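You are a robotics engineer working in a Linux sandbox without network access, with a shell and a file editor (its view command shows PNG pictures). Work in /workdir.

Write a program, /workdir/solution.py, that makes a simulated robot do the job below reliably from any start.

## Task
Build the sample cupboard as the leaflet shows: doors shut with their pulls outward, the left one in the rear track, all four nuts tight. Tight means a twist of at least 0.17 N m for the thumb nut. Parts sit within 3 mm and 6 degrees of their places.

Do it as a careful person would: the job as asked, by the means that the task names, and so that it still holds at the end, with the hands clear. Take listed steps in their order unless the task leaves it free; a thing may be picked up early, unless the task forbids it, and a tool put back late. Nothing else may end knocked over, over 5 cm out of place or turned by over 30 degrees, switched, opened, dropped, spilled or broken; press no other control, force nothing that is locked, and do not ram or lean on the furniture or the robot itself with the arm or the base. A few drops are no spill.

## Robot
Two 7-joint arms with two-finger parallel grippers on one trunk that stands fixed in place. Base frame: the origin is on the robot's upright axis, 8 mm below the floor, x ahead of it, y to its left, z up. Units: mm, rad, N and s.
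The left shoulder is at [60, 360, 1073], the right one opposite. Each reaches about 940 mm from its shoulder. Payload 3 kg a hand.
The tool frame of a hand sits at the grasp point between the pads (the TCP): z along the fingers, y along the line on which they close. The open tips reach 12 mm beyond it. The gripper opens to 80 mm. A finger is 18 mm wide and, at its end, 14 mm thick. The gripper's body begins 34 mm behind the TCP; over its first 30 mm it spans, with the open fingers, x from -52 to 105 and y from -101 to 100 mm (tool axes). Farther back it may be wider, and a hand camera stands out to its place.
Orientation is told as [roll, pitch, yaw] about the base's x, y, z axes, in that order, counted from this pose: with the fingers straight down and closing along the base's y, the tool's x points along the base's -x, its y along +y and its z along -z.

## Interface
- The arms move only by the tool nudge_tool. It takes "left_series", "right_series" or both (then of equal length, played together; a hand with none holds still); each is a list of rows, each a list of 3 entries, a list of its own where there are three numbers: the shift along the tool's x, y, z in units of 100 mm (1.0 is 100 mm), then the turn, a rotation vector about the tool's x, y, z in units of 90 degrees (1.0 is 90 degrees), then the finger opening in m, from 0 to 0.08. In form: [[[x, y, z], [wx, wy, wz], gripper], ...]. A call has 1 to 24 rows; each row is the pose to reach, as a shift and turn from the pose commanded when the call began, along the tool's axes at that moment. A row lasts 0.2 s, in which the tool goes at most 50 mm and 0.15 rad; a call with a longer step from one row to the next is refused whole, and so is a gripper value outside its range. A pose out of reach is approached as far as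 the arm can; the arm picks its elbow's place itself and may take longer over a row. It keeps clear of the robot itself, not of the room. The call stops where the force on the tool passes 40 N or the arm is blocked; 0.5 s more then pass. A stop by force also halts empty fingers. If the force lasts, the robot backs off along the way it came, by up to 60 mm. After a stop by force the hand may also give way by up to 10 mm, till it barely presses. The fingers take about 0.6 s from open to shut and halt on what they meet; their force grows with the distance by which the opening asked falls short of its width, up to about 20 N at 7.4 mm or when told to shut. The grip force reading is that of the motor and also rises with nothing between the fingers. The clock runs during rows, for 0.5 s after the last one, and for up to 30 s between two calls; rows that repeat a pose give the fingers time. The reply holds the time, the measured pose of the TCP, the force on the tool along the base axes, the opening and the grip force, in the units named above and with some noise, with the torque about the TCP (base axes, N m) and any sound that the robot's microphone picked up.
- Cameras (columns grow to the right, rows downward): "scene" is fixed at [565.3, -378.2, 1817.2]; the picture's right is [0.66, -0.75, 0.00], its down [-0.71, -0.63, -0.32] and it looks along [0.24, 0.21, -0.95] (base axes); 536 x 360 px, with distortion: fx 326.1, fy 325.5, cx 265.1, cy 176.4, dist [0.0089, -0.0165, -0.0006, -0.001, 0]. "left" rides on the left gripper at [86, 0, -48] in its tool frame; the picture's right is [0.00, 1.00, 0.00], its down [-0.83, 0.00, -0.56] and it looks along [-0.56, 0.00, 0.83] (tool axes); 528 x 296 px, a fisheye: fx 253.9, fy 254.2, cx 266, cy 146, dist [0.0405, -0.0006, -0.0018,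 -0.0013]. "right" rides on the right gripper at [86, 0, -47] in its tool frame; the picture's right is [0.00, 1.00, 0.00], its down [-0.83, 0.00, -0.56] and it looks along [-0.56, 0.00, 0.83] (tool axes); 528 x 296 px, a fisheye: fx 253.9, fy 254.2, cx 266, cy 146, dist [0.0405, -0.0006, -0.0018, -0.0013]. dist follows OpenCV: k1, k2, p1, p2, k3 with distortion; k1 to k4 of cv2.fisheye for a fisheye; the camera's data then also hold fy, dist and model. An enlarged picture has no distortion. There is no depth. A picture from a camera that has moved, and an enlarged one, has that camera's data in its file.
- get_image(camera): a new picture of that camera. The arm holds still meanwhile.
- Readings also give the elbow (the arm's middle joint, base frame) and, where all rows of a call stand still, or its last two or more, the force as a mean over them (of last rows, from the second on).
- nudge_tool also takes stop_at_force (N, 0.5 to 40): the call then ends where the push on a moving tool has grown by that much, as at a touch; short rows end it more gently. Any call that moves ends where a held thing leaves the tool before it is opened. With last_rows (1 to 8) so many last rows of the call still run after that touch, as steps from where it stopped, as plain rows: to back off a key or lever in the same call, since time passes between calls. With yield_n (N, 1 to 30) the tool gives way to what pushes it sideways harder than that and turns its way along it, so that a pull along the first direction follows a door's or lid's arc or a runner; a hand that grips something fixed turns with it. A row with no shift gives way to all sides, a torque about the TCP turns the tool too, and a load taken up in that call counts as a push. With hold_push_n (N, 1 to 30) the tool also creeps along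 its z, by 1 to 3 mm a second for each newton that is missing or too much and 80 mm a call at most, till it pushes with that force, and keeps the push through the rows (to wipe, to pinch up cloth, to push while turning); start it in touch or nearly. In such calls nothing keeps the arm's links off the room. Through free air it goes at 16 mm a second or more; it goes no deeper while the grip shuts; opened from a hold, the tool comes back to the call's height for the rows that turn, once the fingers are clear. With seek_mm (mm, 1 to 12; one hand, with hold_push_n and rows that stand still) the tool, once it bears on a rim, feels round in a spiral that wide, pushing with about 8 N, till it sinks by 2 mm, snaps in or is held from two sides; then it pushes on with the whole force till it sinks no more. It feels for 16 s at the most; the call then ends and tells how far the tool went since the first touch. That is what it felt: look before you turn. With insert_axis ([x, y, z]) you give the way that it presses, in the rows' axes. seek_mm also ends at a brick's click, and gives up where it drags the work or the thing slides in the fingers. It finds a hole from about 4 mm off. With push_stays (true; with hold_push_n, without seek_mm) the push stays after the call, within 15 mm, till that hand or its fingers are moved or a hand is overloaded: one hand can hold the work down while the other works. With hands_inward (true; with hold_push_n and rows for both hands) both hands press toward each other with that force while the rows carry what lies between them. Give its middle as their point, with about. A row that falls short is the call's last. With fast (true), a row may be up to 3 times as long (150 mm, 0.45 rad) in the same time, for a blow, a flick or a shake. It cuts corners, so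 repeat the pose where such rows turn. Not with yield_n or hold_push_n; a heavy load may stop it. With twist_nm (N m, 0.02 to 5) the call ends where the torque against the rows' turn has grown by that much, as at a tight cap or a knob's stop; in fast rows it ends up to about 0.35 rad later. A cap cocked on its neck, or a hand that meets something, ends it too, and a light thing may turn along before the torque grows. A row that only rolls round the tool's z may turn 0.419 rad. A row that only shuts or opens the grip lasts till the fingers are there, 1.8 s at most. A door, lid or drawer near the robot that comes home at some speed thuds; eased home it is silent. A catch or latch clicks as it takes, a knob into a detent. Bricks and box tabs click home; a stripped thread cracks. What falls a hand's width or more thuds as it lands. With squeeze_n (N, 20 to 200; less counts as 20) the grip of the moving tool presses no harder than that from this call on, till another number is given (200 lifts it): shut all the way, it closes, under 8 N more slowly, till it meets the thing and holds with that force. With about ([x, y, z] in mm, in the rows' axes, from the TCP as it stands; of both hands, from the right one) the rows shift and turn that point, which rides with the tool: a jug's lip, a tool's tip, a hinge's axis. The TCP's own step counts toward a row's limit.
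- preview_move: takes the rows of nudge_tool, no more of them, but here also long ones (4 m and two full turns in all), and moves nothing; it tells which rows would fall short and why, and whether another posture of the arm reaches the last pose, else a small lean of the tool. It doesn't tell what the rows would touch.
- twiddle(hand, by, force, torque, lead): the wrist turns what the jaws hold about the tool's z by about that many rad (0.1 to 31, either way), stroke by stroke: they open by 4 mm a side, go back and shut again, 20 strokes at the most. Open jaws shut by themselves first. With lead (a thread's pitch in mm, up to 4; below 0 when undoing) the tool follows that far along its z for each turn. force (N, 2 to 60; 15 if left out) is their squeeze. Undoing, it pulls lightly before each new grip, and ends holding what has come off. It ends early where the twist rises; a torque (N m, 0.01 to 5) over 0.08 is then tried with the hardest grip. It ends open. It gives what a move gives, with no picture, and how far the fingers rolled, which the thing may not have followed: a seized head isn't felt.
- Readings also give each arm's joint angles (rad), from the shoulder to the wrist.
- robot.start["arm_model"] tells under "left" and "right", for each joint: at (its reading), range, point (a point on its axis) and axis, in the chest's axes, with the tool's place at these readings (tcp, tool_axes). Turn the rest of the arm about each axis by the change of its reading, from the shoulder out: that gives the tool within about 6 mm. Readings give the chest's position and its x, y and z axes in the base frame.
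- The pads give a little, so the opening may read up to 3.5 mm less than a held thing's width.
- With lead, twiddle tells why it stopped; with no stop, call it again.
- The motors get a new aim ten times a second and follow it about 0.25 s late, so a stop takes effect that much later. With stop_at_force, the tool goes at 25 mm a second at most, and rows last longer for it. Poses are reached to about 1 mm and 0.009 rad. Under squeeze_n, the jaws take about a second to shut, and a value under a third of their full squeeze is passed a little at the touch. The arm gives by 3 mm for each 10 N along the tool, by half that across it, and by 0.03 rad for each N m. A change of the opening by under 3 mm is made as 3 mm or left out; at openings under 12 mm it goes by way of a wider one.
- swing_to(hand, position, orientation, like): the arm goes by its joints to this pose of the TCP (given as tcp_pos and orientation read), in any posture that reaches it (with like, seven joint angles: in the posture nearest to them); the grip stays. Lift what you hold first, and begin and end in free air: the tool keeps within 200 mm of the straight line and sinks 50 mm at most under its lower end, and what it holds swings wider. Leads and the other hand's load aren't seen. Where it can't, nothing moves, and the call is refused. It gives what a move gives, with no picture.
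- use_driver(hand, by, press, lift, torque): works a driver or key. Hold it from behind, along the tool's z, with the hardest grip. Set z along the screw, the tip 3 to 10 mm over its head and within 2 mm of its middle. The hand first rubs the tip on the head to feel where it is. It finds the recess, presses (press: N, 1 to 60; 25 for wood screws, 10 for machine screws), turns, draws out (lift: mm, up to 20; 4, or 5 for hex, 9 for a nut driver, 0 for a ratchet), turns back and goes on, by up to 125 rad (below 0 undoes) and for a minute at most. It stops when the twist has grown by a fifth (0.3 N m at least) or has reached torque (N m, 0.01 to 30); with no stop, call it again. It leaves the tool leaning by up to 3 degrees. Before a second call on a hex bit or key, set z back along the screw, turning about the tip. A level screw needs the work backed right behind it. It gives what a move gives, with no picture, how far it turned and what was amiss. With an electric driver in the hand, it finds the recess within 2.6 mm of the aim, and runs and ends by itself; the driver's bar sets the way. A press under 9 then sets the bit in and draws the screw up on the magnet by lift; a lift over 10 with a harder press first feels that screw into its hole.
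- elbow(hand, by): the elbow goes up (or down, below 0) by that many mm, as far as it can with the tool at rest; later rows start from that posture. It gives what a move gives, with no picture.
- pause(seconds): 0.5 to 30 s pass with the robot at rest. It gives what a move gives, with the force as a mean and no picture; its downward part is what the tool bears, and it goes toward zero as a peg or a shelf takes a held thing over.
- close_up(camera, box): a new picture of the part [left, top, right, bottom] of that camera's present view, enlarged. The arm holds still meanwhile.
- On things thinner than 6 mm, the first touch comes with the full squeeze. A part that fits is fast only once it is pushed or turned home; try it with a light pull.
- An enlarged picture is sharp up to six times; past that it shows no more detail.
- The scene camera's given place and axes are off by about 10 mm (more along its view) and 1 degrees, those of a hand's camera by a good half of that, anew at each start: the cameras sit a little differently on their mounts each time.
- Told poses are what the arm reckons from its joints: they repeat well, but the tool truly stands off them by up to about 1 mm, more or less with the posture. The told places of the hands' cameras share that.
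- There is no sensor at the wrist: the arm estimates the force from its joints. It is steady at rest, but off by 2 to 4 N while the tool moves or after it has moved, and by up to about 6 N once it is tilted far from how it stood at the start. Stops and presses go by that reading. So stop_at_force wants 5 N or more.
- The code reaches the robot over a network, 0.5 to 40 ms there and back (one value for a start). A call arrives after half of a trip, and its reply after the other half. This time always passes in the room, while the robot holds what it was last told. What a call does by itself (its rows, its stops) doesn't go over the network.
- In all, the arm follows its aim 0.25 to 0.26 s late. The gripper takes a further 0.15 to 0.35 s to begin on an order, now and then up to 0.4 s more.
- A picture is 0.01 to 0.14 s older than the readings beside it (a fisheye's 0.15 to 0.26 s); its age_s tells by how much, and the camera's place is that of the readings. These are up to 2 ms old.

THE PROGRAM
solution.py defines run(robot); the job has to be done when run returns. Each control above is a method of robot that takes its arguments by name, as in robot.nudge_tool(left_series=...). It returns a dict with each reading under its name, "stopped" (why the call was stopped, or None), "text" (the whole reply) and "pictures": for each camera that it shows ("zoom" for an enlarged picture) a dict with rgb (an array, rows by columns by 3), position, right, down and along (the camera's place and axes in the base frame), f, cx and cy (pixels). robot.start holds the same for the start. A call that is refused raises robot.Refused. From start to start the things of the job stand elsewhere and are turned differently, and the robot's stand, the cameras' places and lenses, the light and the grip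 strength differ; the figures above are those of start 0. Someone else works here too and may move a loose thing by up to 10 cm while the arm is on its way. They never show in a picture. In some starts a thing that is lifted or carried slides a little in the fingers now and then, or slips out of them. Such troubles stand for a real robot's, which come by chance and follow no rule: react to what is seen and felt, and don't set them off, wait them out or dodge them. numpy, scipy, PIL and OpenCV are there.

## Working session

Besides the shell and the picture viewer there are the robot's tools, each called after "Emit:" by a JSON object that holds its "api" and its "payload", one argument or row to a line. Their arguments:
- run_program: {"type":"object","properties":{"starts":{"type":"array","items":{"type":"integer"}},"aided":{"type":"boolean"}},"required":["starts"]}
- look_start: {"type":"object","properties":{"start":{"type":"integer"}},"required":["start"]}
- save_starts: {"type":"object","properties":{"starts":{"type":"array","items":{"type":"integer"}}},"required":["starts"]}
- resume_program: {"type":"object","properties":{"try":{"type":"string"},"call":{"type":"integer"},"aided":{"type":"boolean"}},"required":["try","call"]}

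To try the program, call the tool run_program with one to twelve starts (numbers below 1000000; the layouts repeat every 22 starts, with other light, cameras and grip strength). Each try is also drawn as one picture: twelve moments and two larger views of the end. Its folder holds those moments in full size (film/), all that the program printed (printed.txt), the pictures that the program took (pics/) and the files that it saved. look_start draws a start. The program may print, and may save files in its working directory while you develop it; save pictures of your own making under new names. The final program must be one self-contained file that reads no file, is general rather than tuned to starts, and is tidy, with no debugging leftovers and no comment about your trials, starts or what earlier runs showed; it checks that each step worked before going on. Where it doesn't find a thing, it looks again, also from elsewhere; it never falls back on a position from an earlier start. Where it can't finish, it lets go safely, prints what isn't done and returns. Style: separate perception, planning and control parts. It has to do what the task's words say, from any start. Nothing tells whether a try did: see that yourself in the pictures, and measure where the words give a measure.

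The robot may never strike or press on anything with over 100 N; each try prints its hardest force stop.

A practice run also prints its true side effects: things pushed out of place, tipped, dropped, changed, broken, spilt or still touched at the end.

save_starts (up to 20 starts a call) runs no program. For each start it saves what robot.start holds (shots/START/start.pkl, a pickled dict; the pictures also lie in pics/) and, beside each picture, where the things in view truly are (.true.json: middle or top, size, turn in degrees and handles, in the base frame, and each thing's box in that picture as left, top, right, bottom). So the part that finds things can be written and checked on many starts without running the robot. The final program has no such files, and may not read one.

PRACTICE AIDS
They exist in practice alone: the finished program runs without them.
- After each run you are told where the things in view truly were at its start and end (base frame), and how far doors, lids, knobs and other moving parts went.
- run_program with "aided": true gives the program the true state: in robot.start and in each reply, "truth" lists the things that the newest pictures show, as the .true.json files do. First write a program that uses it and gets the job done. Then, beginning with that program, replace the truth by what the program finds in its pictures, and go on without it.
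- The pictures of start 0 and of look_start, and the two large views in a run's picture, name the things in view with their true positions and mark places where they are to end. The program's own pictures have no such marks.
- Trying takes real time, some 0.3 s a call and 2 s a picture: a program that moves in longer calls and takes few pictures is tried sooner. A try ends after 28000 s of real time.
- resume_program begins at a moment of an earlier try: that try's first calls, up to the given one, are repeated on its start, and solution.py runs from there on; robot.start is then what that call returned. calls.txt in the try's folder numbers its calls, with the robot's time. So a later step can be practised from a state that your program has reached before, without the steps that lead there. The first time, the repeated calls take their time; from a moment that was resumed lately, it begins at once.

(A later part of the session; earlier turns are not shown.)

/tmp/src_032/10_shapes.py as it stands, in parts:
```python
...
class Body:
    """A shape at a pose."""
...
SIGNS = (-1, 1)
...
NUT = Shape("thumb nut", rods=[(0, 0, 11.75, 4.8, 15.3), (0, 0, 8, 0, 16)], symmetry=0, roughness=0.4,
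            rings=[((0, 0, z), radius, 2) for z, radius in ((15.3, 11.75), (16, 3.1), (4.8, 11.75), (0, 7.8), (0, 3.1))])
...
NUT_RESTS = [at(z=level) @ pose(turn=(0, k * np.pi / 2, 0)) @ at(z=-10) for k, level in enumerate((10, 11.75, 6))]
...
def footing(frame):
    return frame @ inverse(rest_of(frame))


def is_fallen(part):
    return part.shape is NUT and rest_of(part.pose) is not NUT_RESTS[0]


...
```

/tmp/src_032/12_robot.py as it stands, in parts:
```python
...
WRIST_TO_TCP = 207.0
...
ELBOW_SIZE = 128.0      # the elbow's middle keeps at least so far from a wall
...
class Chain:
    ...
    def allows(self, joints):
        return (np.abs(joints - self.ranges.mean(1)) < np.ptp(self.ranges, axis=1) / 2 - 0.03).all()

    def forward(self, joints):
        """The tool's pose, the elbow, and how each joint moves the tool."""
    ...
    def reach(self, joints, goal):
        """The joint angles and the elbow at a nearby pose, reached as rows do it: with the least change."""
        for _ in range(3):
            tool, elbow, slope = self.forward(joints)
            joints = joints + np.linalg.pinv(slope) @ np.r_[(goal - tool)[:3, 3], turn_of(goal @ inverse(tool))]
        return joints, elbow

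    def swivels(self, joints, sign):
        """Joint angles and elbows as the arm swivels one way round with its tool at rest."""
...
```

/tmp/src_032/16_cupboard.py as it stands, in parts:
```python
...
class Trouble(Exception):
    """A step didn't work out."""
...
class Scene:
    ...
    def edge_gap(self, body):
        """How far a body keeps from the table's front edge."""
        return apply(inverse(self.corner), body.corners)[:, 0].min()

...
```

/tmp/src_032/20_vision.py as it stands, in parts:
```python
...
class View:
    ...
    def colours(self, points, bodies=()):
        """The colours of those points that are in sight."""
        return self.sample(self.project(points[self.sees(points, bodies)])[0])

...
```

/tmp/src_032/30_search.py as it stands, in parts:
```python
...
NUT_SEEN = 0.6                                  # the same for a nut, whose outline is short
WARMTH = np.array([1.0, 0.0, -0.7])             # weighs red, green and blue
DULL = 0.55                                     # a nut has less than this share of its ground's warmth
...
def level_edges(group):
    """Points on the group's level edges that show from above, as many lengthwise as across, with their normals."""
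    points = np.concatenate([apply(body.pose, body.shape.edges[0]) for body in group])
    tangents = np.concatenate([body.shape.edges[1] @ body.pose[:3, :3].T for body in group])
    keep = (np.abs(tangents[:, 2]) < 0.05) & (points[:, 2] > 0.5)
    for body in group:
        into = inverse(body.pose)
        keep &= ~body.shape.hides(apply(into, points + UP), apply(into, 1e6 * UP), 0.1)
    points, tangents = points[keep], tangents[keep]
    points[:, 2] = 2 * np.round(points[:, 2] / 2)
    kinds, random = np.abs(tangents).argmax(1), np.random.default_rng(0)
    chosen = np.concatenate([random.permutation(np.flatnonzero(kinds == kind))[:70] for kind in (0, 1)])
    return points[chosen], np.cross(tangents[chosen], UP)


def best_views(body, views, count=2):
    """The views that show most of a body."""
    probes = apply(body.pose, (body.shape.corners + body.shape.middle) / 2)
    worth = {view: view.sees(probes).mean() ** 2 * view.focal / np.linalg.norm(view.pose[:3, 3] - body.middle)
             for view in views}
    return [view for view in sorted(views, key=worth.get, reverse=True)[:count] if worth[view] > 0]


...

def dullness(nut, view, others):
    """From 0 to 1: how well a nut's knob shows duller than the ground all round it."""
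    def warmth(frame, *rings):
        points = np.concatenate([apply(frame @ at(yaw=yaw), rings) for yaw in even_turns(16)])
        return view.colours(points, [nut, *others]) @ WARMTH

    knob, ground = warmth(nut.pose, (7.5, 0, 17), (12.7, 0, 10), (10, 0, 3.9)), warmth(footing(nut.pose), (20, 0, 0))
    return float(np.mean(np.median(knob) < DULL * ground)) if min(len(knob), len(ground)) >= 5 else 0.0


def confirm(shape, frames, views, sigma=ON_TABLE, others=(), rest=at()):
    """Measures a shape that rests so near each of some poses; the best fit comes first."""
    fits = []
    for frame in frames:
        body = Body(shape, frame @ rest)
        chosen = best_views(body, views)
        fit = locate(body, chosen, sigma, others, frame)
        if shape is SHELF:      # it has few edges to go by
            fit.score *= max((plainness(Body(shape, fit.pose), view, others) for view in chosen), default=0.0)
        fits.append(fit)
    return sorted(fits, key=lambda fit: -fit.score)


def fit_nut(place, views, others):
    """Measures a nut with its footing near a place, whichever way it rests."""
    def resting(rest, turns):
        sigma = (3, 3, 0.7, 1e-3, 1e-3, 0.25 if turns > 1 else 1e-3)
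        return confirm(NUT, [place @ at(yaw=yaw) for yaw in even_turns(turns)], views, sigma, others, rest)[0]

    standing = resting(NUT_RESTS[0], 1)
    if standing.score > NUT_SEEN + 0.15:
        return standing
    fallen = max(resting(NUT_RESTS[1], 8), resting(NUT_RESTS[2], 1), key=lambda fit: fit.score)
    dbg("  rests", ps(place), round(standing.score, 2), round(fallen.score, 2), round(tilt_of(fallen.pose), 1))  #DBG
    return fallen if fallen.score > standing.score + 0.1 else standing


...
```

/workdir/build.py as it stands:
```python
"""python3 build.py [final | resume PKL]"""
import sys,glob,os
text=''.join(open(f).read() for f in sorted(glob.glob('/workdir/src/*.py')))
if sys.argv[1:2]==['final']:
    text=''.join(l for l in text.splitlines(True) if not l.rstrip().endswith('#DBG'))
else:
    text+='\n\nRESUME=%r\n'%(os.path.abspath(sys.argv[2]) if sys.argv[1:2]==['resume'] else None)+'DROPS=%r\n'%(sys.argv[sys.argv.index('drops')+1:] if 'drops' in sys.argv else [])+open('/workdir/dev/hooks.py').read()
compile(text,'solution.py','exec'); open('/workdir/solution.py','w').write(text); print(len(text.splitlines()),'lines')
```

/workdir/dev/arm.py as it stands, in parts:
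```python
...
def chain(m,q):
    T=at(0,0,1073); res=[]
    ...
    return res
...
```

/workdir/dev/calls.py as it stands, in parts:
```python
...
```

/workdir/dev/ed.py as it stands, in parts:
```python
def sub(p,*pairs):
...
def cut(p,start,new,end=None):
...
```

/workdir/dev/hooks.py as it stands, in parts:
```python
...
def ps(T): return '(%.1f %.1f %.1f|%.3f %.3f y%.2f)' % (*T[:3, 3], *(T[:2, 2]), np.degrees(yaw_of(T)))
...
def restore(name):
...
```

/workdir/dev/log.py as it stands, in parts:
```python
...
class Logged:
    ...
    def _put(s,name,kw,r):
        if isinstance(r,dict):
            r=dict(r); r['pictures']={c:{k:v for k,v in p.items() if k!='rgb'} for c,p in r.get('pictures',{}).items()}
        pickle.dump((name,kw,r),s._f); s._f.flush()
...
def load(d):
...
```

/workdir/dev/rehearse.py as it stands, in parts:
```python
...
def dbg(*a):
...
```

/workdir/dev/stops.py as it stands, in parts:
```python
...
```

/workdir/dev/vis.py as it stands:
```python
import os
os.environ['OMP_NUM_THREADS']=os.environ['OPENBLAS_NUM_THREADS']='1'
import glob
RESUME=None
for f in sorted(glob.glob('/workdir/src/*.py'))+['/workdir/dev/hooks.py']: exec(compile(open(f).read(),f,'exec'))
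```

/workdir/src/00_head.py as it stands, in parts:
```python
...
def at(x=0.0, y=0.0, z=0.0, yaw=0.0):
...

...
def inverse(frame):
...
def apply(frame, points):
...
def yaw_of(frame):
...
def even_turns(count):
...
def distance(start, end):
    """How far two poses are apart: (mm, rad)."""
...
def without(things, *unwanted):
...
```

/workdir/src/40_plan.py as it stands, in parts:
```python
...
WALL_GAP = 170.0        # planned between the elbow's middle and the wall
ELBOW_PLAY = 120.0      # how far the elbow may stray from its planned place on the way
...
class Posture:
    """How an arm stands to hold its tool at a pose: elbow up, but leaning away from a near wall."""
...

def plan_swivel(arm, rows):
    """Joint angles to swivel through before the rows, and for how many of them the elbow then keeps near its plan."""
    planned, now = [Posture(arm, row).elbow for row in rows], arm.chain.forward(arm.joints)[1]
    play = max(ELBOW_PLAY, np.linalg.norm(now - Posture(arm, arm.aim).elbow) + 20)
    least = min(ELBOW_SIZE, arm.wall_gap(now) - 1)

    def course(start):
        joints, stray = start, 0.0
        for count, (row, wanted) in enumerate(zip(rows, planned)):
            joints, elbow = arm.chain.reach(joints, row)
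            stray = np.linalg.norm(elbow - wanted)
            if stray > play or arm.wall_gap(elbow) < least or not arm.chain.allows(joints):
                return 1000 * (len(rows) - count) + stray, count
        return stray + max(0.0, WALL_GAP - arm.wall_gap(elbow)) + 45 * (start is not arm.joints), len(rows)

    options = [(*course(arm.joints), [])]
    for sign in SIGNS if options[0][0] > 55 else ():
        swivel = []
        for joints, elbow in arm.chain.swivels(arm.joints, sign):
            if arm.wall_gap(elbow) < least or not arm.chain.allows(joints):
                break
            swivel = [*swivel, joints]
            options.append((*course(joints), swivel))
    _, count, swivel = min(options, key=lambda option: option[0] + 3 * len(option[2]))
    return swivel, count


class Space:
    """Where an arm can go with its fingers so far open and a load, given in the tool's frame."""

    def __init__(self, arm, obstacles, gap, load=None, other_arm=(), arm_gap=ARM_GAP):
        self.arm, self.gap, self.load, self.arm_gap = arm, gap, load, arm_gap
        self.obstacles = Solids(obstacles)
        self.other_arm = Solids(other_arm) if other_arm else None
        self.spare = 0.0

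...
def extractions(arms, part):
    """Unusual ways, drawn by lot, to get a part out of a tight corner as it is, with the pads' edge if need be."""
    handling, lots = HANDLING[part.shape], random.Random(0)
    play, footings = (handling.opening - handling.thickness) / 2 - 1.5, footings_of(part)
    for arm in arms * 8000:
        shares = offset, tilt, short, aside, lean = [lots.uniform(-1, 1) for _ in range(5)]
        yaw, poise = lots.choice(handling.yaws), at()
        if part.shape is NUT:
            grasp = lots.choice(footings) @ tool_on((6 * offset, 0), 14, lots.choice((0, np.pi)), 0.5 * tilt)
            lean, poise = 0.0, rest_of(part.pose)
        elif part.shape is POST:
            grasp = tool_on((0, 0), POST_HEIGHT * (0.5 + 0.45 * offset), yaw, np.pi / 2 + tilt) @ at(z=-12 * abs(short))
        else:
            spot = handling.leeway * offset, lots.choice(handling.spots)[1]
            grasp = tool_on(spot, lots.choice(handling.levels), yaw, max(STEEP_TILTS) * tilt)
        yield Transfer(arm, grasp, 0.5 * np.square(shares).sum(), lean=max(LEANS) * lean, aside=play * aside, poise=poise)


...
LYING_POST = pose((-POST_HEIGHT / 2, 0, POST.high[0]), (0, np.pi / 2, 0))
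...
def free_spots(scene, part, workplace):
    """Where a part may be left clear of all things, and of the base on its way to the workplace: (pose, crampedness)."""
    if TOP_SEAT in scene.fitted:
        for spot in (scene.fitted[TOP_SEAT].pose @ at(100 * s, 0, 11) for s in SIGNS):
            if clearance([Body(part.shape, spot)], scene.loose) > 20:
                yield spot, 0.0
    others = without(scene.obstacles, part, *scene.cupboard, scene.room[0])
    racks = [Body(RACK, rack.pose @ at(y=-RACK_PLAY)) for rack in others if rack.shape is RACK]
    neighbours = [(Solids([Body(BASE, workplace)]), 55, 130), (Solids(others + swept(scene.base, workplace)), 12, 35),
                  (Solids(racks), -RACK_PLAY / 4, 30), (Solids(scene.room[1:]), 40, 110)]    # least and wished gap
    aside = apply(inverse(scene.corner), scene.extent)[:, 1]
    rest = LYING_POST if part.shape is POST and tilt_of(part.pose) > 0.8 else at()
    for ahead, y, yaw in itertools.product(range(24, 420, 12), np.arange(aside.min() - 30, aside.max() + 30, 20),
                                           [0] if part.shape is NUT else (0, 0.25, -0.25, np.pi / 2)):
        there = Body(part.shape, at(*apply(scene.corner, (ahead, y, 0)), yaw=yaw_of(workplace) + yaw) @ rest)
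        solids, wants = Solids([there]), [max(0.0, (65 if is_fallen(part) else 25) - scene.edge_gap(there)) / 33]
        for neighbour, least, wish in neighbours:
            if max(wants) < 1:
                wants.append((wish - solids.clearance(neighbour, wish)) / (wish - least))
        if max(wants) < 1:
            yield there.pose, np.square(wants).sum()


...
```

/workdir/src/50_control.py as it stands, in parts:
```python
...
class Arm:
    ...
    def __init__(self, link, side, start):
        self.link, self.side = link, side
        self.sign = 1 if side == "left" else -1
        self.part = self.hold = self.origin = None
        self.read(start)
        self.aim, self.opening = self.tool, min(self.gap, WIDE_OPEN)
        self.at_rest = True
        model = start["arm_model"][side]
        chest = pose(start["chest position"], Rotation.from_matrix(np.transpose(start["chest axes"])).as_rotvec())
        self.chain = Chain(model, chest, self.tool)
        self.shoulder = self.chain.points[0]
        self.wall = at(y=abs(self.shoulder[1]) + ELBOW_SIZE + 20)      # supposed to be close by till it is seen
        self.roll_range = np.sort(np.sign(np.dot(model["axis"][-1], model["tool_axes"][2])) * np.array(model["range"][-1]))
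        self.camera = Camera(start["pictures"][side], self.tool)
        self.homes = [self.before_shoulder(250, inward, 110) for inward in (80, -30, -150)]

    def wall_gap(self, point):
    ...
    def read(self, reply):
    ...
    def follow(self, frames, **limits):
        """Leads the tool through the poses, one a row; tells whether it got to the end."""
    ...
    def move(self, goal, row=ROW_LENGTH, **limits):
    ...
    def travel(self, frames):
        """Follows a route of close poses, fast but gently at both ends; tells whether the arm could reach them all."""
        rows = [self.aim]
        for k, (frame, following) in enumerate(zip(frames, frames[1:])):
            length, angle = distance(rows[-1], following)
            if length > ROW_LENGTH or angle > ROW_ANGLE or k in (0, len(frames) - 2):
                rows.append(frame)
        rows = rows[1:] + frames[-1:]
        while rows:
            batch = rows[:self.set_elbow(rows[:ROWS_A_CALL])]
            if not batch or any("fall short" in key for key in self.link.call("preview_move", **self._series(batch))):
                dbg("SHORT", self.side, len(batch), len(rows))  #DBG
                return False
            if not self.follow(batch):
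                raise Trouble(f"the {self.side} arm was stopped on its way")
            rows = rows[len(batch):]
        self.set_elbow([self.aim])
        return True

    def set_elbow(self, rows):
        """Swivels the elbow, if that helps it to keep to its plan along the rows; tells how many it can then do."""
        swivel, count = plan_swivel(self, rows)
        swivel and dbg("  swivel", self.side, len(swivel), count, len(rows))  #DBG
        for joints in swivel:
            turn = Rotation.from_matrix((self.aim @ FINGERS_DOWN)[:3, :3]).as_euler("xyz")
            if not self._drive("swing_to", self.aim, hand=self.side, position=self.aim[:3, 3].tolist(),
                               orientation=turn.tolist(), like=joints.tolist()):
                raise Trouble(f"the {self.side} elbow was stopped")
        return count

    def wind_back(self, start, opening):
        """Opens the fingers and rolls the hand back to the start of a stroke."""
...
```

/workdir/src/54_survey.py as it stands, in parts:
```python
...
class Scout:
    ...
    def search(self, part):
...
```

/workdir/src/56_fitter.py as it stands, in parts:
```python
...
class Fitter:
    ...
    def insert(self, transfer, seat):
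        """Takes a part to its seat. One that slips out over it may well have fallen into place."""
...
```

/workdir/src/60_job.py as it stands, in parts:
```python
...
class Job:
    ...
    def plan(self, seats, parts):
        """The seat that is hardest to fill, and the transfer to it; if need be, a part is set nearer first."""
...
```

```bash
cd /workdir && cat > /tmp/e.py <<'EOF'
exec(open('/workdir/dev/ed.py').read())
cut('30_search.py','def dullness(','''def warmth_round(frame, points, view, bodies=()):
    """How warm the colours are on the circles that some points make round a pose's axis."""
    return view.colours(np.concatenate([apply(frame @ at(yaw=yaw), points) for yaw in even_turns(16)]), bodies) @ WARMTH


def dullness(nut, view, others):
    """From 0 to 1: how well a nut's knob shows duller than the ground all round it."""
    knob = warmth_round(nut.pose, [(7.5, 0, 17), (12.7, 0, 10), (10, 0, 3.9)], view, [nut, *others])
    ground = warmth_round(footing(nut.pose), [(20, 0, 0)], view, [nut, *others])
    return float(np.mean(np.median(knob) < DULL * ground)) if min(len(knob), len(ground)) >= 5 else 0.0


def shows_brass(frame, view, others):
    """Whether the brass collar shows where an upright nut at that pose would have its black face."""
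    middle, rim = (warmth_round(frame, [(radius, 0, NUT.height)], view, others) for radius in (5.3, 10))
    return min(len(middle), len(rim)) > 8 and np.median(middle) > 2 * np.median(rim) + 20


''','def confirm(')
sub('30_search.py','''    if standing.score > NUT_SEEN + 0.15:
''','''    if any(shows_brass(standing.pose, view, others) for view in best_views(Body(NUT, standing.pose), views)):
        standing.score -= 0.3
    if standing.score > NUT_SEEN + 0.15:
''',
"kinds, random = np.abs(tangents).argmax(1), np.random.default_rng(0)","kinds, lots = np.abs(tangents).argmax(1), np.random.default_rng(0)",
"[random.permutation(","[lots.permutation(")
EOF
python3 /tmp/e.py; grep -n "random" src/*; python3 build.py; cat > /tmp/t.py <<'EOF'
import sys; A=sys.argv[1:]
exec(open('/workdir/dev/vis.py').read())
fs=sorted(glob.glob('/workdir/runs/03[026]*/measure_*.pkl')+glob.glob('/workdir/runs/02[6-9]*/measure_*.pkl'))
for i,f in enumerate(fs[int(A[0])::2]):
    try: d=restore(f)
    except Exception as e: continue
    sc,part,views=d['scene'],d['part'],d['views']
    if part.shape is not NUT or not views: continue
    others=without(sc.things,part); place=footing(part.pose)
    fit=confirm(NUT,[place],views,(3,3,0.7,1e-3,1e-3,1e-3),others,NUT_RESTS[0])[0]
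    f2=confirm(NUT,[place],views,(3,3,0.7,1e-3,1e-3,1e-3),others,NUT_RESTS[2])[0]
    m,r=(warmth_round(fit.pose,[(radius,0,NUT.height)],views[0],others) for radius in (5.3,10))
    print(f[14:17],f[23:26],f[-8:-4],'%.2f %.2f'%(fit.score,f2.score),int(np.median(m)) if len(m) else -1,int(np.median(r)) if len(r) else -1,shows_brass(fit.pose,views[0],others))
EOF
(python3 /tmp/t.py 0 > /tmp/o0 & python3 /tmp/t.py 1 > /tmp/o1; wait); cat /tmp/o0 /tmp/o1 | wc -l; cat /tmp/o0 /tmp/o1 | awk '$8=="True" || $6>$7+12 || $5>$4-0.05' | sort | head -50
```

```text
src/00_head.py:8:import random
src/20_vision.py:235:    random = np.random.default_rng(0)
src/20_vision.py:242:        chosen = random.choice(len(outline), min(len(outline), 240 // len(outlines)), False, chance / chance.sum())
src/20_vision.py:265:    steps = np.vstack([np.zeros(6), random.normal(size=(3000, 6)) * sigma * random.uniform(0.2, 1.4, (3000, 1))])
src/20_vision.py:269:        steps = np.vstack([steps, np.repeat(steps, 70, 0) + random.normal(size=(70 * len(steps), 6)) @ root.T])
src/30_search.py:119:    kinds, lots = np.abs(tangents).argmax(1), np.random.default_rng(0)
src/40_plan.py:301:    handling, lots = HANDLING[part.shape], random.Random(0)
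src/40_plan.py:450:    return points[np.random.default_rng(0).permutation(len(points))[:80]]
3027 lines
425
027 152 0241 0.53 0.50 18 50 False
027 152 0253 0.47 0.46 15 43 False
027 152 0263 0.51 0.47 13 36 False
027 152 0273 0.49 0.49 14 42 False
027 152 0283 0.47 0.47 13 41 False
029 150 0822 0.54 0.53 20 25 False
029 150 1202 0.47 0.44 22 59 False
030 160 0142 0.23 0.22 63 63 False
032 171 0099 0.22 0.22 70 69 False
032 174 1160 0.21 0.19 57 58 False
036 199 0753 0.15 0.14 80 82 False
036 200 1202 0.16 0.18 65 65 False
036 202 0323 0.81 0.88 202 52 True
036 202 0337 0.73 0.89 73 15 True
036 202 0351 0.83 0.89 196 55 True
036 202 0365 0.74 0.90 79 17 True
036 202 0379 0.82 0.90 196 52 True
036 205 0125 0.14 0.14 63 63 False
```

```bash
cd /workdir && python3 dev/calls.py 036_start198 993 1001 | cut -c1-330; W=150 dev/d 036_start198 | grep -B6 -A6 "stopped on its way"; for r in 036_start200 036_start208; do W=120 dev/d $r | grep -v align | grep -B14 -A9 "TROUBLE lower" | grep -v station; done; python3 dev/stops.py '036*' | head -30
```

```text
994 1367.7 swing_t {'hand': 'left', 'position': [541.4112832930597, 65.54172352338901, 1094.255677937295], 'orientation': [0.0, 0.0, -1.0471975511965976], 'like': [0.6721730825478478, 0.02964553560354079, -0.12404036189077075, 1.9719903621541064, 0.0031809172922004168, 1.1359668884806942, -0.503111680773963]} [541.1, 65.5, 1094.
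995 1369.1 swing_t {'hand': 'left', 'position': [541.4112832930597, 65.54172352338901, 1094.255677937295], 'orientation': [0.0, 0.0, -1.0471975511965976], 'like': [0.47528199323818693, 0.029505836880626517, 0.07487931182148, 1.9719782441965674, -0.003312029865642275, 1.13596922655534, -0.49845921041614305]} [541.1, 65.5, 1094.2]
996 0.0 preview {'left_series': 11} None None None None {'every row is in reach': ''}
997 1371.5 nudge_t {'left_series': 11} [366.4, 226.8, 1180.8] [0.007, -0.004, -0.255] [0.3, -0.7, 2.0] 80.0 {'stopped': 'stopped in row 10 (left hand): the arm was blocked; the commanded pose is now the measured one', "left joints allow a turn about the tool's z of": [4.887, -2.967], 'the left forearm leant on something, up to 5
998 1372.7 nudge_t {'left_series': 3} [366.2, 227.1, 1180.8] [0.007, -0.002, -0.255] [0.2, -0.8, 2.0] 80.0 {"left joints allow a turn about the tool's z of": [4.887, -2.967], 'the left forearm leant on something, up to 11 N': '', 'stops so far': 1}
999 1373.4 nudge_t {'left_series': 1} [366.2, 227.1, 1180.9] [0.007, -0.002, -0.255] [0.3, -0.8, 2.0] 80.0 {"left joints allow a turn about the tool's z of": [4.887, -2.967], 'the left forearm leant on something, up to 10 N': '', 'stops so far': 1}
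1000 1374.5 nudge_t {'right_series': 3} [676.4, -194.8, 956.2] [0.011, -0.038, 1.332] [-1.7, 0.2, 0.7] 42.4 {"right joints allow a turn about the tool's z of": [3.316, -3.142], 'the left forearm leant on something, up to 11 N': '', 'stops so far': 1}
1001 1375.2 nudge_t {'right_series': 1} [676.4, -194.8, 956.2] [0.011, -0.038, 1.332] [-1.7, 0.3, 0.7] 42.4 {"right joints allow a turn about the tool's z of": [3.316, -3.142], 'the left forearm leant on something, up to 10 N': '', 'stops so far': 1}
986 align [0.45 -0.17] [-0.11 1.7]
987 enter [0 0] -5.8 [-1. -0.3 2.7]
988 sunk 0.7 [-2.4 -0.6 4.8] [0.11 -0.02 0.23]
993 tracked 0.78 [-0.81 -1.16 -0.54 -5.89 3.53 -2.34]
993 inspected 0.72 [-1.44 -0.13 6.14 -13.95 -1.55 -0.]
993 swivel left 2 11 11
997 TROUBLE the left arm was stopped on its way advance>finish>tighten>reach_nut>go_over>make_way>go><genexpr>>try_to_go>travel
1001 swivel left 2 4 4
1089 twist 0.3 1.73 [(912.0, -139.0)]
1090 twist 0.3 1.76 [(912.0, -139.0)]
1091 twist 0.3 1.8 [(912.0, -139.0)]
1096 tracked 0.73 [1.98 -2.03 -0.76 -1.01 1.97 4.36]
1096 inspected 0.77 [-0.59 -0.27 -0.39 4.11 -10.14 0.06]
445 swivel right 3 14 14
454 measured side panel 0.91 [-0.44 3.31 -1.29 69.76 -1.13 13.78]
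458 gripped 8.1 [-0.4 -1.1 2.1]
459 lifted 7.3 [0.1 0.2 -2.2]
469 swivel right 1 1 1
474 tracked 0.78 [0.03 -0.46 -0.33 -0.29 -0.34 0.38]
474 adjusted 0.56 0.79 [0.2 0.06 0.01 -0.02 -0.4 0.58]
474 held [8.9 -0.08 1.75 -2.78 -38.04 -0.53]
474 facing 27
479 enter [0 0] -6.1 [0.2 0.7 1.2]
481 sunk 22.2 [-0.3 0.7 1.3] [-0.11 -0.27 0.03]
482 sunk 22.1 [0.6 1.3 0.2] [-0.14 -0.06 -0.02]
482 TROUBLE lower
496 tracked 0.78 [-0.44 0.4 -0.5 -0.03 -0.25 -0.66]
496 adjusted 0.86 0.86 [-0.03 -0.24 0.12 -0.26 -0.25 0.82]
496 held [1.15 -3.63 -31.73 -25.93 -9.93 0.45]
496 facing 31
504 enter [0 0] -6.4 [-0.9 -0.6 1.2]
506 sunk 0.2 [-0.1 0.3 1.] [-0.07 -0.17 0.01]
511 tracked 0.74 [0.09 0.57 0.68 0.94 1.07 -1.73]
689 take top right 0.24 (0.0 0.0 37.5|0.000 0.000 y180.00) 0
689 swivel left 1 4 4
696 measured top 0.89 [-0.54 0.1 0.59 0.22 -1.81 -2.]
700 gripped 13.9 [0.9 -0.7 0.3]
701 lifted 13.9 [0.2 -0.1 -2.9]
717 tracked 0.88 [-0.27 -0.12 0.09 -0.45 0.23 -0.57]
717 adjusted 0.83 0.85 [0.06 0.24 -0.21 -0.34 0.19 0.09]
717 held [0.38 0.17 1. 3.18 -2.3 -0.59]
717 facing 12
725 enter [0 0] -5.3 [-0.1 0.3 0.2]
727 sunk 5.4 [0.6 -0.2 0.5] [0.01 -0.12 0.21]
729 sunk 5.4 [-2.1 -6.7 14.2] [-0.05 0.04 0.18]
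729 TROUBLE lower
743 tracked 0.86 [-0.12 -0.81 0.54 0.01 -0.77 -5.09]
743 adjusted 0.8 0.86 [0.18 0.15 -0.42 -0.44 0.14 0.53]
743 held [-0.87 0.27 0.13 3.79 36.93 -0.15]
743 facing 7
751 enter [0 0] -6.0 [0.9 0.2 -1.3]
753 sunk 0.2 [-0.4 -0.4 0.9] [0. -0.25 0.14]
758 tracked 0.91 [-0.05 -0. -0.23 0.08 -0.24 -0.92]
036_start198 997 {'left_series': 11} row 10  [366.4, 226.8, 1180.8] [0.3, -0.7, 2.0] | take thumb nut rig | TROUBLE the left arm was stopped on its 
```

```bash
cd /workdir && cat > dev/keys.py <<'EOF'
"""python3 dev/keys.py 'glob': unusual remarks in replies"""
import sys,glob,re,collections
sys.path.insert(0,'/workdir/dev')
from log import load
for r in sorted(glob.glob('/workdir/runs/'+sys.argv[1])):
    try: L=load(r)
    except Exception as e: continue
    seen=collections.OrderedDict()
    for i,l in enumerate(L):
        rep=l[2]
        if not isinstance(rep,dict): continue
        for k in rep:
            if k in ('text','pictures','truth','stopped','clock','arm_model','stops so far','every row is in reach') or k.startswith(('left_','right_','chest','left joints','right joints')): continue
            if len(sys.argv)>2 and not re.search(sys.argv[2],k): continue
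            seen.setdefault(re.sub(r'[-\d.]+','#',k)[:70],[]).append((i,k))
    for k,v in seen.items(): print(r[14:17],r[23:26],len(v),v[0][0],v[0][1][:110])
EOF
python3 dev/keys.py '036*' | head -50; cat > /tmp/t.py <<'EOF'
import sys; sys.path.insert(0,'/workdir/dev')
from log import load
L=load('/workdir/runs/036_start198')
for i in [992,993,994,995,997,998,1001,1003,1005,1020]:
    r=L[i][2]
    if 'left_elbow' in r: print(i,L[i][0],r['left_tcp_pos'],r['left_elbow'],r['left_joint angles'],r['right_tcp_pos'],r['right_elbow'],[k for k in r if 'lean' in k])
EOF
python3 /tmp/t.py
```

```text
036 198 225 7 2.01 times; it has an f, cx and cy of its own
036 198 11 87 stopped in row 1 (right hand)
036 198 10 607 stopped in row 5 (left hand)
036 198 6 997 the left forearm leant on something, up to 57 N
036 199 225 7 2.01 times; it has an f, cx and cy of its own
036 199 17 93 stopped in row 5 (right hand)
036 200 237 8 2.01 times; it has an f, cx and cy of its own
036 200 9 91 stopped in row 5 (right hand)
036 200 19 112 stopped in row 4 (left hand)
036 201 222 6 2.01 times; it has an f, cx and cy of its own
036 201 29 99 stopped in row 5 (left hand)
036 202 142 8 2.01 times; it has an f, cx and cy of its own
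036 202 2 92 heard
036 202 2 92 stopped in row 16 (right hand)
036 203 208 10 1.99 times; it has an f, cx and cy of its own
036 203 13 152 stopped in row 5 (right hand)
036 203 5 616 stopped in row 5 (left hand)
036 204 207 6 2.01 times; it has an f, cx and cy of its own
036 204 38 98 stopped in row 5 (left hand)
036 204 1 165 stopped in row 5 (right hand)
036 205 226 6 2.01 times; it has an f, cx and cy of its own
036 205 25 99 stopped in row 5 (left hand)
036 205 1 763 stopped in row 5 (right hand)
036 206 215 6 2.01 times; it has an f, cx and cy of its own
036 206 20 89 stopped in row 5 (left hand)
036 206 2 110 stopped in row 5 (right hand)
036 207 219 8 2.01 times; it has an f, cx and cy of its own
036 207 13 99 stopped in row 5 (right hand)
036 207 11 120 stopped in row 5 (left hand)
036 208 215 6 2.00 times; it has an f, cx and cy of its own
036 208 18 120 stopped in row 5 (right hand)
036 208 17 543 stopped in row 5 (left hand)
036 209 224 6 2.01 times; it has an f, cx and cy of its own
036 209 39 90 stopped in row 5 (left hand)
036 209 1 132 stopped in row 5 (right hand)
994 swing_to [541.1, 65.5, 1094.1] [137.1, 309.0, 1386.0] [0.869, 0.031, -0.323, 1.972, 0.01, 1.136, -0.508] [677.1, -195.6, 956.2] [255.1, -334.1, 1333.0] []
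995 swing_to [541.1, 65.5, 1094.2] [137.1, 309.0, 1386.0] [0.869, 0.031, -0.323, 1.972, 0.01, 1.136, -0.508] [677.1, -195.6, 956.2] [255.1, -334.1, 1333.0] []
997 nudge_tool [366.4, 226.8, 1180.8] [-50.1, 467.0, 1361.1] [0.67, -0.738, -0.188, 2.443, -0.134, 1.426, 0.293] [677.3, -195.0, 956.3] [254.9, -332.9, 1333.0] ['the left forearm leant on something, up to 57 N']
998 nudge_tool [366.2, 227.1, 1180.8] [-50.1, 467.0, 1361.1] [0.67, -0.738, -0.188, 2.443, -0.134, 1.428, 0.293] [677.1, -195.2, 956.4] [254.9, -332.9, 1333.0] ['the left forearm leant on something, up to 11 N']
1001 nudge_tool [366.2, 227.1, 1180.8] [-50.1, 467.0, 1361.1] [0.67, -0.738, -0.188, 2.443, -0.134, 1.428, 0.293] [676.4, -194.8, 956.2] [255.0, -332.9, 1333.8] ['the left forearm leant on something, up to 10 N']
1003 swing_to [366.2, 227.1, 1181.4] [-85.0, 392.2, 1363.8] [0.274, -0.726, 0.103, 2.443, 0.063, 1.419, 0.086] [676.6, -194.9, 956.5] [255.0, -334.1, 1333.0] []
1005 nudge_tool [309.8, 280.6, 1182.7] [-151.0, 395.0, 1320.0] [0.192, -0.967, 0.075, 2.569, 0.059, 1.539, 0.229] [676.5, -194.6, 956.2] [255.2, -333.0, 1332.9] []
1020 nudge_tool [310.1, 280.4, 1183.0] [-151.0, 395.0, 1320.0] [0.192, -0.967, 0.075, 2.569, 0.061, 1.538, 0.23] [679.3, -192.7, 918.5] [278.0, -348.0, 1316.2] []
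```

```bash
cd /workdir && python3 dev/keys.py '0[23]*' 'lean|ram|touch|struck' | head -20; cat > /tmp/t.py <<'EOF'
exec(open('/workdir/dev/vis.py').read())
rows=[]
for r in sorted(glob.glob('/workdir/runs/03[0246]*')+glob.glob('/workdir/runs/02[34679]*')+glob.glob('/workdir/runs/035*')):
    fs=sorted(glob.glob(r+'/job_*.pkl'))
    if not fs: continue
    try: job=restore(fs[0])['job']
    except Exception: continue
    if job.scene.fitted: continue
    a=job.arms[0]; c=job.scene.corner; n=int(r.split('start')[1][:3])
    ext=apply(inverse(c),job.scene.extent)
    rows.append((n%22,'%d %.0f/%.0f y%.1f l%.0f'%(n,a.wall_gap(a.shoulder),-apply(inverse(c),(0,0,0))[0],np.degrees(yaw_of(c)),-ext[:,1].max())))
    if n==198: print(ps(c), a.wall_gap(np.array([-50.1,467,1361])))
for L in range(22): print(L,' | '.join(s for l,s in rows if l==L))
EOF
python3 /tmp/t.py
```

```text
036 198 6 997 the left forearm leant on something, up to 57 N
(558.4 552.8 748.1|0.000 0.000 y-1.38) 100.33677411724031
0 176 205/545 y-1.4 l171 | 198 205/545 y-1.4 l170
1 155 268/512 y-5.0 l183 | 177 265/512 y-4.8 l182 | 199 265/515 y-4.8 l182
2 200 273/533 y-1.8 l138
3 135 367/530 y13.1 l131 | 157 365/533 y13.5 l131 | 179 367/536 y13.1 l130 | 201 365/536 y13.5 l131
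4 158 330/419 y-10.8 l162 | 202 333/419 y-11.0 l163
5 137 208/419 y-13.1 l143 | 159 208/422 y-13.1 l144 | 203 211/422 y-13.3 l143
6 160 320/419 y8.0 l157 | 182 320/419 y8.0 l157 | 204 320/419 y8.0 l156
7 139 229/428 y13.1 l134 | 161 229/428 y13.1 l133 | 205 232/428 y13.1 l135
8 162 297/524 y3.0 l125 | 206 294/524 y3.0 l122
9 141 239/566 y-3.9 l122 | 163 242/566 y-4.1 l121 | 185 245/569 y-4.1 l121 | 207 242/566 y-4.1 l120
10 164 284/476 y10.8 l141 | 208 289/476 y10.5 l143
11 165 357/512 y15.1 l126 | 209 365/512 y14.4 l125
12 144 307/530 y-13.5 l131 | 166 298/530 y-13.1 l127 | 188 301/530 y-13.3 l128
13 145 160/410 y2.1 l173 | 167 155/407 y2.5 l171
14 146 191/329 y9.6 l121 | 168 188/329 y9.6 l119
15 169 187/440 y-6.2 l101 | 191 187/437 y-6.0 l102
16 170 190/512 y-13.1 l123
17 171 240/350 y14.0 l132
18 150 267/536 y3.4 l109 | 172 264/536 y3.4 l109
19 173 230/431 y2.8 l126 | 195 227/431 y2.8 l125 | 195 225/431 y3.0 l124
20 152 346/494 y-0.7 l175 | 174 346/491 y-0.7 l176
21 153 289/443 y3.9 l129 | 175 289/443 y3.9 l129 | 197 289/446 y3.9 l130
```

```bash
cd /workdir && cat > dev/elbow.py <<'EOF'
import sys; A=sys.argv[1:]
exec(open('/workdir/dev/vis.py').read())
for r in sorted(glob.glob('/workdir/runs/'+A[0])):
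    fs=sorted(glob.glob(r+'/job_*.pkl'))
    if not fs: continue
    a=restore(fs[0])['job'].arms[0]; L=load(r); g=[]; miss=[]; n=0
    for i,l in enumerate(L):
        rep=l[2]
        if isinstance(rep,dict) and 'left_elbow' in rep:
            g.append((int(a.wall_gap(np.array(rep['left_elbow']))),i))
            if l[0]=='swing_to':
                n+=1; e=np.abs(np.array(rep[l[1]['hand']+'_joint angles'])-l[1]['like']).max()
                if e>0.1: miss.append('%d:%.2f(q2 %.2f)'%(i,e,l[1]['like'][1]))
    print(r[14:17],r[23:26],'gap',min(g),'swings',n,'missed',len(miss),miss[:4])
EOF
python3 dev/elbow.py '03[26]*'
```

```text
032 166 gap (215, 1077) swings 38 missed 4 ['595:0.20(q2 -0.03)', '596:0.40(q2 -0.03)', '597:0.14(q2 -0.03)', '1211:0.20(q2 0.04)']
032 167 gap (148, 918) swings 77 missed 8 ['466:0.16(q2 -0.05)', '467:0.11(q2 -0.04)', '468:0.31(q2 -0.04)', '506:0.20(q2 -0.00)']
032 168 gap (121, 217) swings 93 missed 3 ['215:0.20(q2 -0.06)', '645:0.20(q2 -0.00)', '646:0.40(q2 -0.00)']
032 169 gap (130, 811) swings 67 missed 5 ['1:0.20(q2 -0.04)', '436:0.30(q2 -0.03)', '437:0.13(q2 -0.03)', '438:0.33(q2 -0.03)']
032 170 gap (142, 88) swings 21 missed 2 ['52:0.20(q2 -0.05)', '53:0.11(q2 -0.05)']
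032 171 gap (133, 1229) swings 32 missed 0 []
032 172 gap (154, 303) swings 33 missed 0 []
032 173 gap (141, 85) swings 54 missed 4 ['31:0.20(q2 0.01)', '32:0.40(q2 0.02)', '424:0.20(q2 0.03)', '426:0.26(q2 0.03)']
032 174 gap (264, 89) swings 56 missed 1 ['779:0.20(q2 0.04)']
032 175 gap (194, 1084) swings 51 missed 0 []
032 176 gap (152, 233) swings 19 missed 0 []
032 177 gap (164, 314) swings 42 missed 0 []
036 198 gap (100, 997) swings 44 missed 3 ['48:0.20(q2 0.00)', '994:0.20(q2 0.03)', '995:0.40(q2 0.03)']
036 199 gap (125, 1222) swings 57 missed 4 ['1218:0.20(q2 -0.01)', '1219:0.40(q2 -0.01)', '1220:0.60(q2 -0.01)', '1320:0.20(q2 0.05)']
036 200 gap (166, 286) swings 43 missed 1 ['2:0.11(q2 -0.12)']
036 201 gap (254, 697) swings 44 missed 2 ['38:0.20(q2 -0.02)', '39:0.40(q2 -0.02)']
036 202 gap (258, 387) swings 23 missed 2 ['1:0.20(q2 0.05)', '32:0.20(q2 0.03)']
036 203 gap (165, 733) swings 49 missed 1 ['31:0.15(q2 0.09)']
036 204 gap (203, 372) swings 42 missed 2 ['1358:0.20(q2 -0.04)', '1361:0.20(q2 -0.06)']
036 205 gap (131, 79) swings 40 missed 1 ['1086:0.20(q2 -0.04)']
036 206 gap (194, 718) swings 38 missed 0 []
036 207 gap (132, 268) swings 57 missed 2 ['747:0.21(q2 -0.07)', '1253:0.20(q2 0.04)']
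036 208 gap (164, 329) swings 38 missed 3 ['74:0.20(q2 -0.06)', '75:0.10(q2 -0.06)', '280:0.12(q2 -0.13)']
036 209 gap (256, 1364) swings 45 missed 2 ['653:0.20(q2 0.01)', '654:0.40(q2 0.01)']
```

```bash
cd /workdir && cat > /tmp/e.py <<'EOF'
exec(open('/workdir/dev/ed.py').read())
cut('40_plan.py','def plan_swivel(','''class ElbowCourse:
    """How an arm's elbow will fare along some rows."""

    def __init__(self, arm, rows):
        self.arm, self.rows, self.planned = arm, rows, [Posture(arm, row).elbow for row in rows]
        now = arm.chain.forward(arm.joints)[1]
        self.play = max(ELBOW_PLAY, np.linalg.norm(now - Posture(arm, arm.aim).elbow) + 20)
        self.least = min(ELBOW_SIZE, arm.wall_gap(now) - 1)

    def _allows(self, joints, elbow):
        return self.arm.wall_gap(elbow) >= self.least and self.arm.chain.allows(joints)

    def from_posture(self, joints):
        """What it costs to begin with these joint angles, and for how many rows the elbow then keeps near its plan."""
        for count, (row, wanted) in enumerate(zip(self.rows, self.planned)):
            joints, elbow = self.arm.chain.reach(joints, row)
            stray = np.linalg.norm(elbow - wanted)
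            if stray > self.play or not self._allows(joints, elbow):
                return 1000 * (len(self.rows) - count) + stray, count
        return stray + max(0.0, WALL_GAP - self.arm.wall_gap(elbow)), len(self.rows)

    def best_swivel(self):
        """The joint angles to swivel through before the rows; none unless that is worth while."""
        options = [(self.from_posture(self.arm.joints)[0] - 45, [])]
        for sign in SIGNS if options[0][0] > 10 else ():
            swivel = []
            for joints, elbow in self.arm.chain.swivels(self.arm.joints, sign):
                if not self._allows(joints, elbow):
                    break
                swivel = [*swivel, joints]
                options.append((self.from_posture(joints)[0] + 3 * len(swivel), swivel))
        return min(options, key=lambda option: option[0])[1]


''','class Space:')
sub('50_control.py','''        swivel, count = plan_swivel(self, rows)
        swivel and dbg("  swivel", self.side, len(swivel), count, len(rows))  #DBG
        for joints in swivel:
''','''        course = ElbowCourse(self, rows)
        for joints in course.best_swivel():
''','''elbow was stopped")
        return count
''','''elbow was stopped")
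        course.from_posture(self.joints)[1] < len(rows) and dbg("  swivel", self.side, course.from_posture(self.joints)[1], len(rows))  #DBG
        return course.from_posture(self.joints)[1]
''','''            if not self.follow(batch):
                raise Trouble(f"the {self.side} arm was stopped on its way")
''','''            way = [self.aim, *batch]
            if not self.follow(batch):
                self.back_off(way)
                raise Trouble(f"the {self.side} arm was stopped on its way")
''','''    def set_elbow(self, rows):
''','''    def back_off(self, way):
        """Goes back by two poses along a way on which the arm was stopped."""
        reached = np.argmin([np.dot(distance(self.tool, frame), (1, WRIST_TO_TCP)) for frame in way])
        for frame in way[max(0, reached - 2):max(1, reached)][::-1]:
            self.move(frame, 15)

    def set_elbow(self, rows):
''')
sub('20_vision.py',"    random = np.random.default_rng(0)","    lots = np.random.default_rng(0)","random.choice(","lots.choice(",
"random.normal(size=(3000, 6)) * sigma * random.uniform(","lots.normal(size=(3000, 6)) * sigma * lots.uniform(","+ random.normal(size=(70","+ lots.normal(size=(70")
sub('40_plan.py',"[max(0.0, (65 if is_fallen(part) else 25) - scene.edge_gap(there)) / 33]","[max(0.0, safe - scene.edge_gap(there)) / (safe - brink)]",
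"    rest = LYING_POST if part","    brink, safe = (32 if is_fallen(part) else 0, 100) if part.shape is NUT else (-8, 25)    # the same to the table's edge\n    rest = LYING_POST if part")
EOF
python3 /tmp/e.py; grep -n "plan_swivel" -r src dev/*.py | head; python3 build.py; cat dev/rehearse.py
```

```text
dev/q9.py:5:_ps=plan_swivel
dev/q9.py:6:def plan_swivel(arm,rows):
3043 lines
"""kinematic rehearsal of the plan with a fake robot"""
exec(open('/workdir/dev/vis.py').read())
ROWS=[0]
ST=dict(sw=0,wall=999,stray=0,tw=0)
def follow(s,frames,**k):
    ROWS[0]+=len(frames)+2.5
    if 'twist_nm' in k:
        ST['tw']+=1
        if ST['tw']%3!=1: return False
        if len(frames)<19: OUT.append('stroke%d'%len(frames))
    for a,b in zip([s.aim]+list(frames),frames):
        d=distance(a,b); assert d[0]<50 and d[1]<(0.15 if d[0]>1e-3 else 0.41),d
        if Posture(s,b).stretch>FULL_STRETCH+3 or abs(Posture(s,a).roll-Posture(s,b).roll)>1: print('   !! posture',s.side,ps(b),Posture(s,b).stretch,Posture(s,a).roll,Posture(s,b).roll)
        for f in between(a,b,23,0.075): s.joints,e=s.chain.reach(s.joints,f)
        ST['wall']=min(ST['wall'],int(s.wall_gap(e))); ST['stray']=max(ST['stray'],int(np.linalg.norm(e-Posture(s,b).elbow)))
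        if s.wall_gap(e)<125: dbg('wall',int(s.wall_gap(e)),int(s.wall_gap(Posture(s,b).elbow)),ps(b),[f.name for f in traceback.extract_stack()[-6:-1]])
        if not s.chain.allows(s.joints) and 'LIMIT' not in OUT[-1:]: OUT.append('LIMIT'); dbg('limit',s.side,s.joints)
    s.aim=frames[-1]; s.stands_at(s.aim); s.gap=s.opening if s.opening else TH[0]; return True
TH=[8]; Arm.follow=follow; Arm.rest=lambda s:None; Arm.exact_tool=lambda s:s.tool; Arm.look=lambda s,*a,**k:[]
def meas(s,part,views): TH[0]=HANDLING[part.shape].thickness
measure_fitted=lambda scene,part,views:part.pose; Scout.measure=meas; measure_held=lambda *a:1; facing_evidence=lambda *a:30
def call(s,c,**k):
    if c=='swing_to': s.arms[SIDES.index(k['hand'])].joints=np.array(k['like']); ST['sw']+=1
    if c=='twiddle' and k['by']<7: OUT.append('by%.1f'%k['by'])
    return dict(stopped='torque' if c=='twiddle' else None)
Link.call=call
OUT=[]; DEPTH=[]
def dbg(*a):
    if DEV.get('loud'): print('%.0f'%(time.time()-t),*a)
    if a[0] in('SHORT','TROUBLE'): OUT.append(' '.join(map(str,a[:2])))
    if a[0]=='take': OUT.append('%s:%s%.1f'%(a[1].split()[0][:4],a[2][0],a[3])); DEPTH.append(a[1][:2]+str(a[5]))
    if a[0]=="  facing" and len(a)>2: OUT.append(str(np.int32(a[2])).replace(" ",","))
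def chart_image(scene,ghost=()):
    im=np.full((260,480,3),255,np.uint8); k=0.3; P=lambda p:(int(240-p[1]*k),int(260-(p[0]-280)*k))
    for bodies,col in ((ghost,(200,200,200)),(scene.things+scene.room[:1],(0,0,0))):
        for b in bodies: cv2.polylines(im,[cv2.convexHull(np.array([P(p) for p in b.corners]))],True,col,1)
    for sy in (360,-360): cv2.circle(im,P((60,sy)),int(780*k),(200,200,255),1)
    return im
if __name__=='__main__':
  DEV['loud']='-v' in sys.argv
  for S in [a for a in sys.argv[1:] if a!='-v']:
    if S.isdigit(): scene,link=restore(f'/tmp/S{S}.pkl'); job=Job(link,scene)
    else: job=restore(S)['job']; scene=job.scene
    for a in job.arms: a.homes=[a.before_shoulder(250,i,110) for i in (80,-30,-150)]
    mend(job); t=time.time(); OUT.clear(); DEPTH.clear(); ST.update(sw=0,wall=999,stray=0); ROWS[0]=0; ghost=[Body(b.shape,b.pose) for b in scene.things]
    try:
        try:
            if not scene.fitted: job.make_room()
        finally: cv2.imwrite('/tmp/map%s.png'%(S if S.isdigit() else ''),chart_image(scene,ghost)); OUT.append('[%.0fs]'%(time.time()-t))
        job.build(); job.withdraw()
    except Exception as e: save(f'/tmp/F{S[-3:]}.pkl',dict(job=job)); OUT.append('TROUBLE '+str(e)+' @'+'>'.join(f.name for f in traceback.extract_tb(e.__traceback__)[2:]))
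    print(S,*OUT,'shallow',*[d for d in DEPTH if d[2:]!='0'],'| %.0f s cpu, %.0f s robot'%(time.time()-t,ROWS[0]*.2),'sw %(sw)d wall %(wall)d stray %(stray)d'%ST,flush=True)
```

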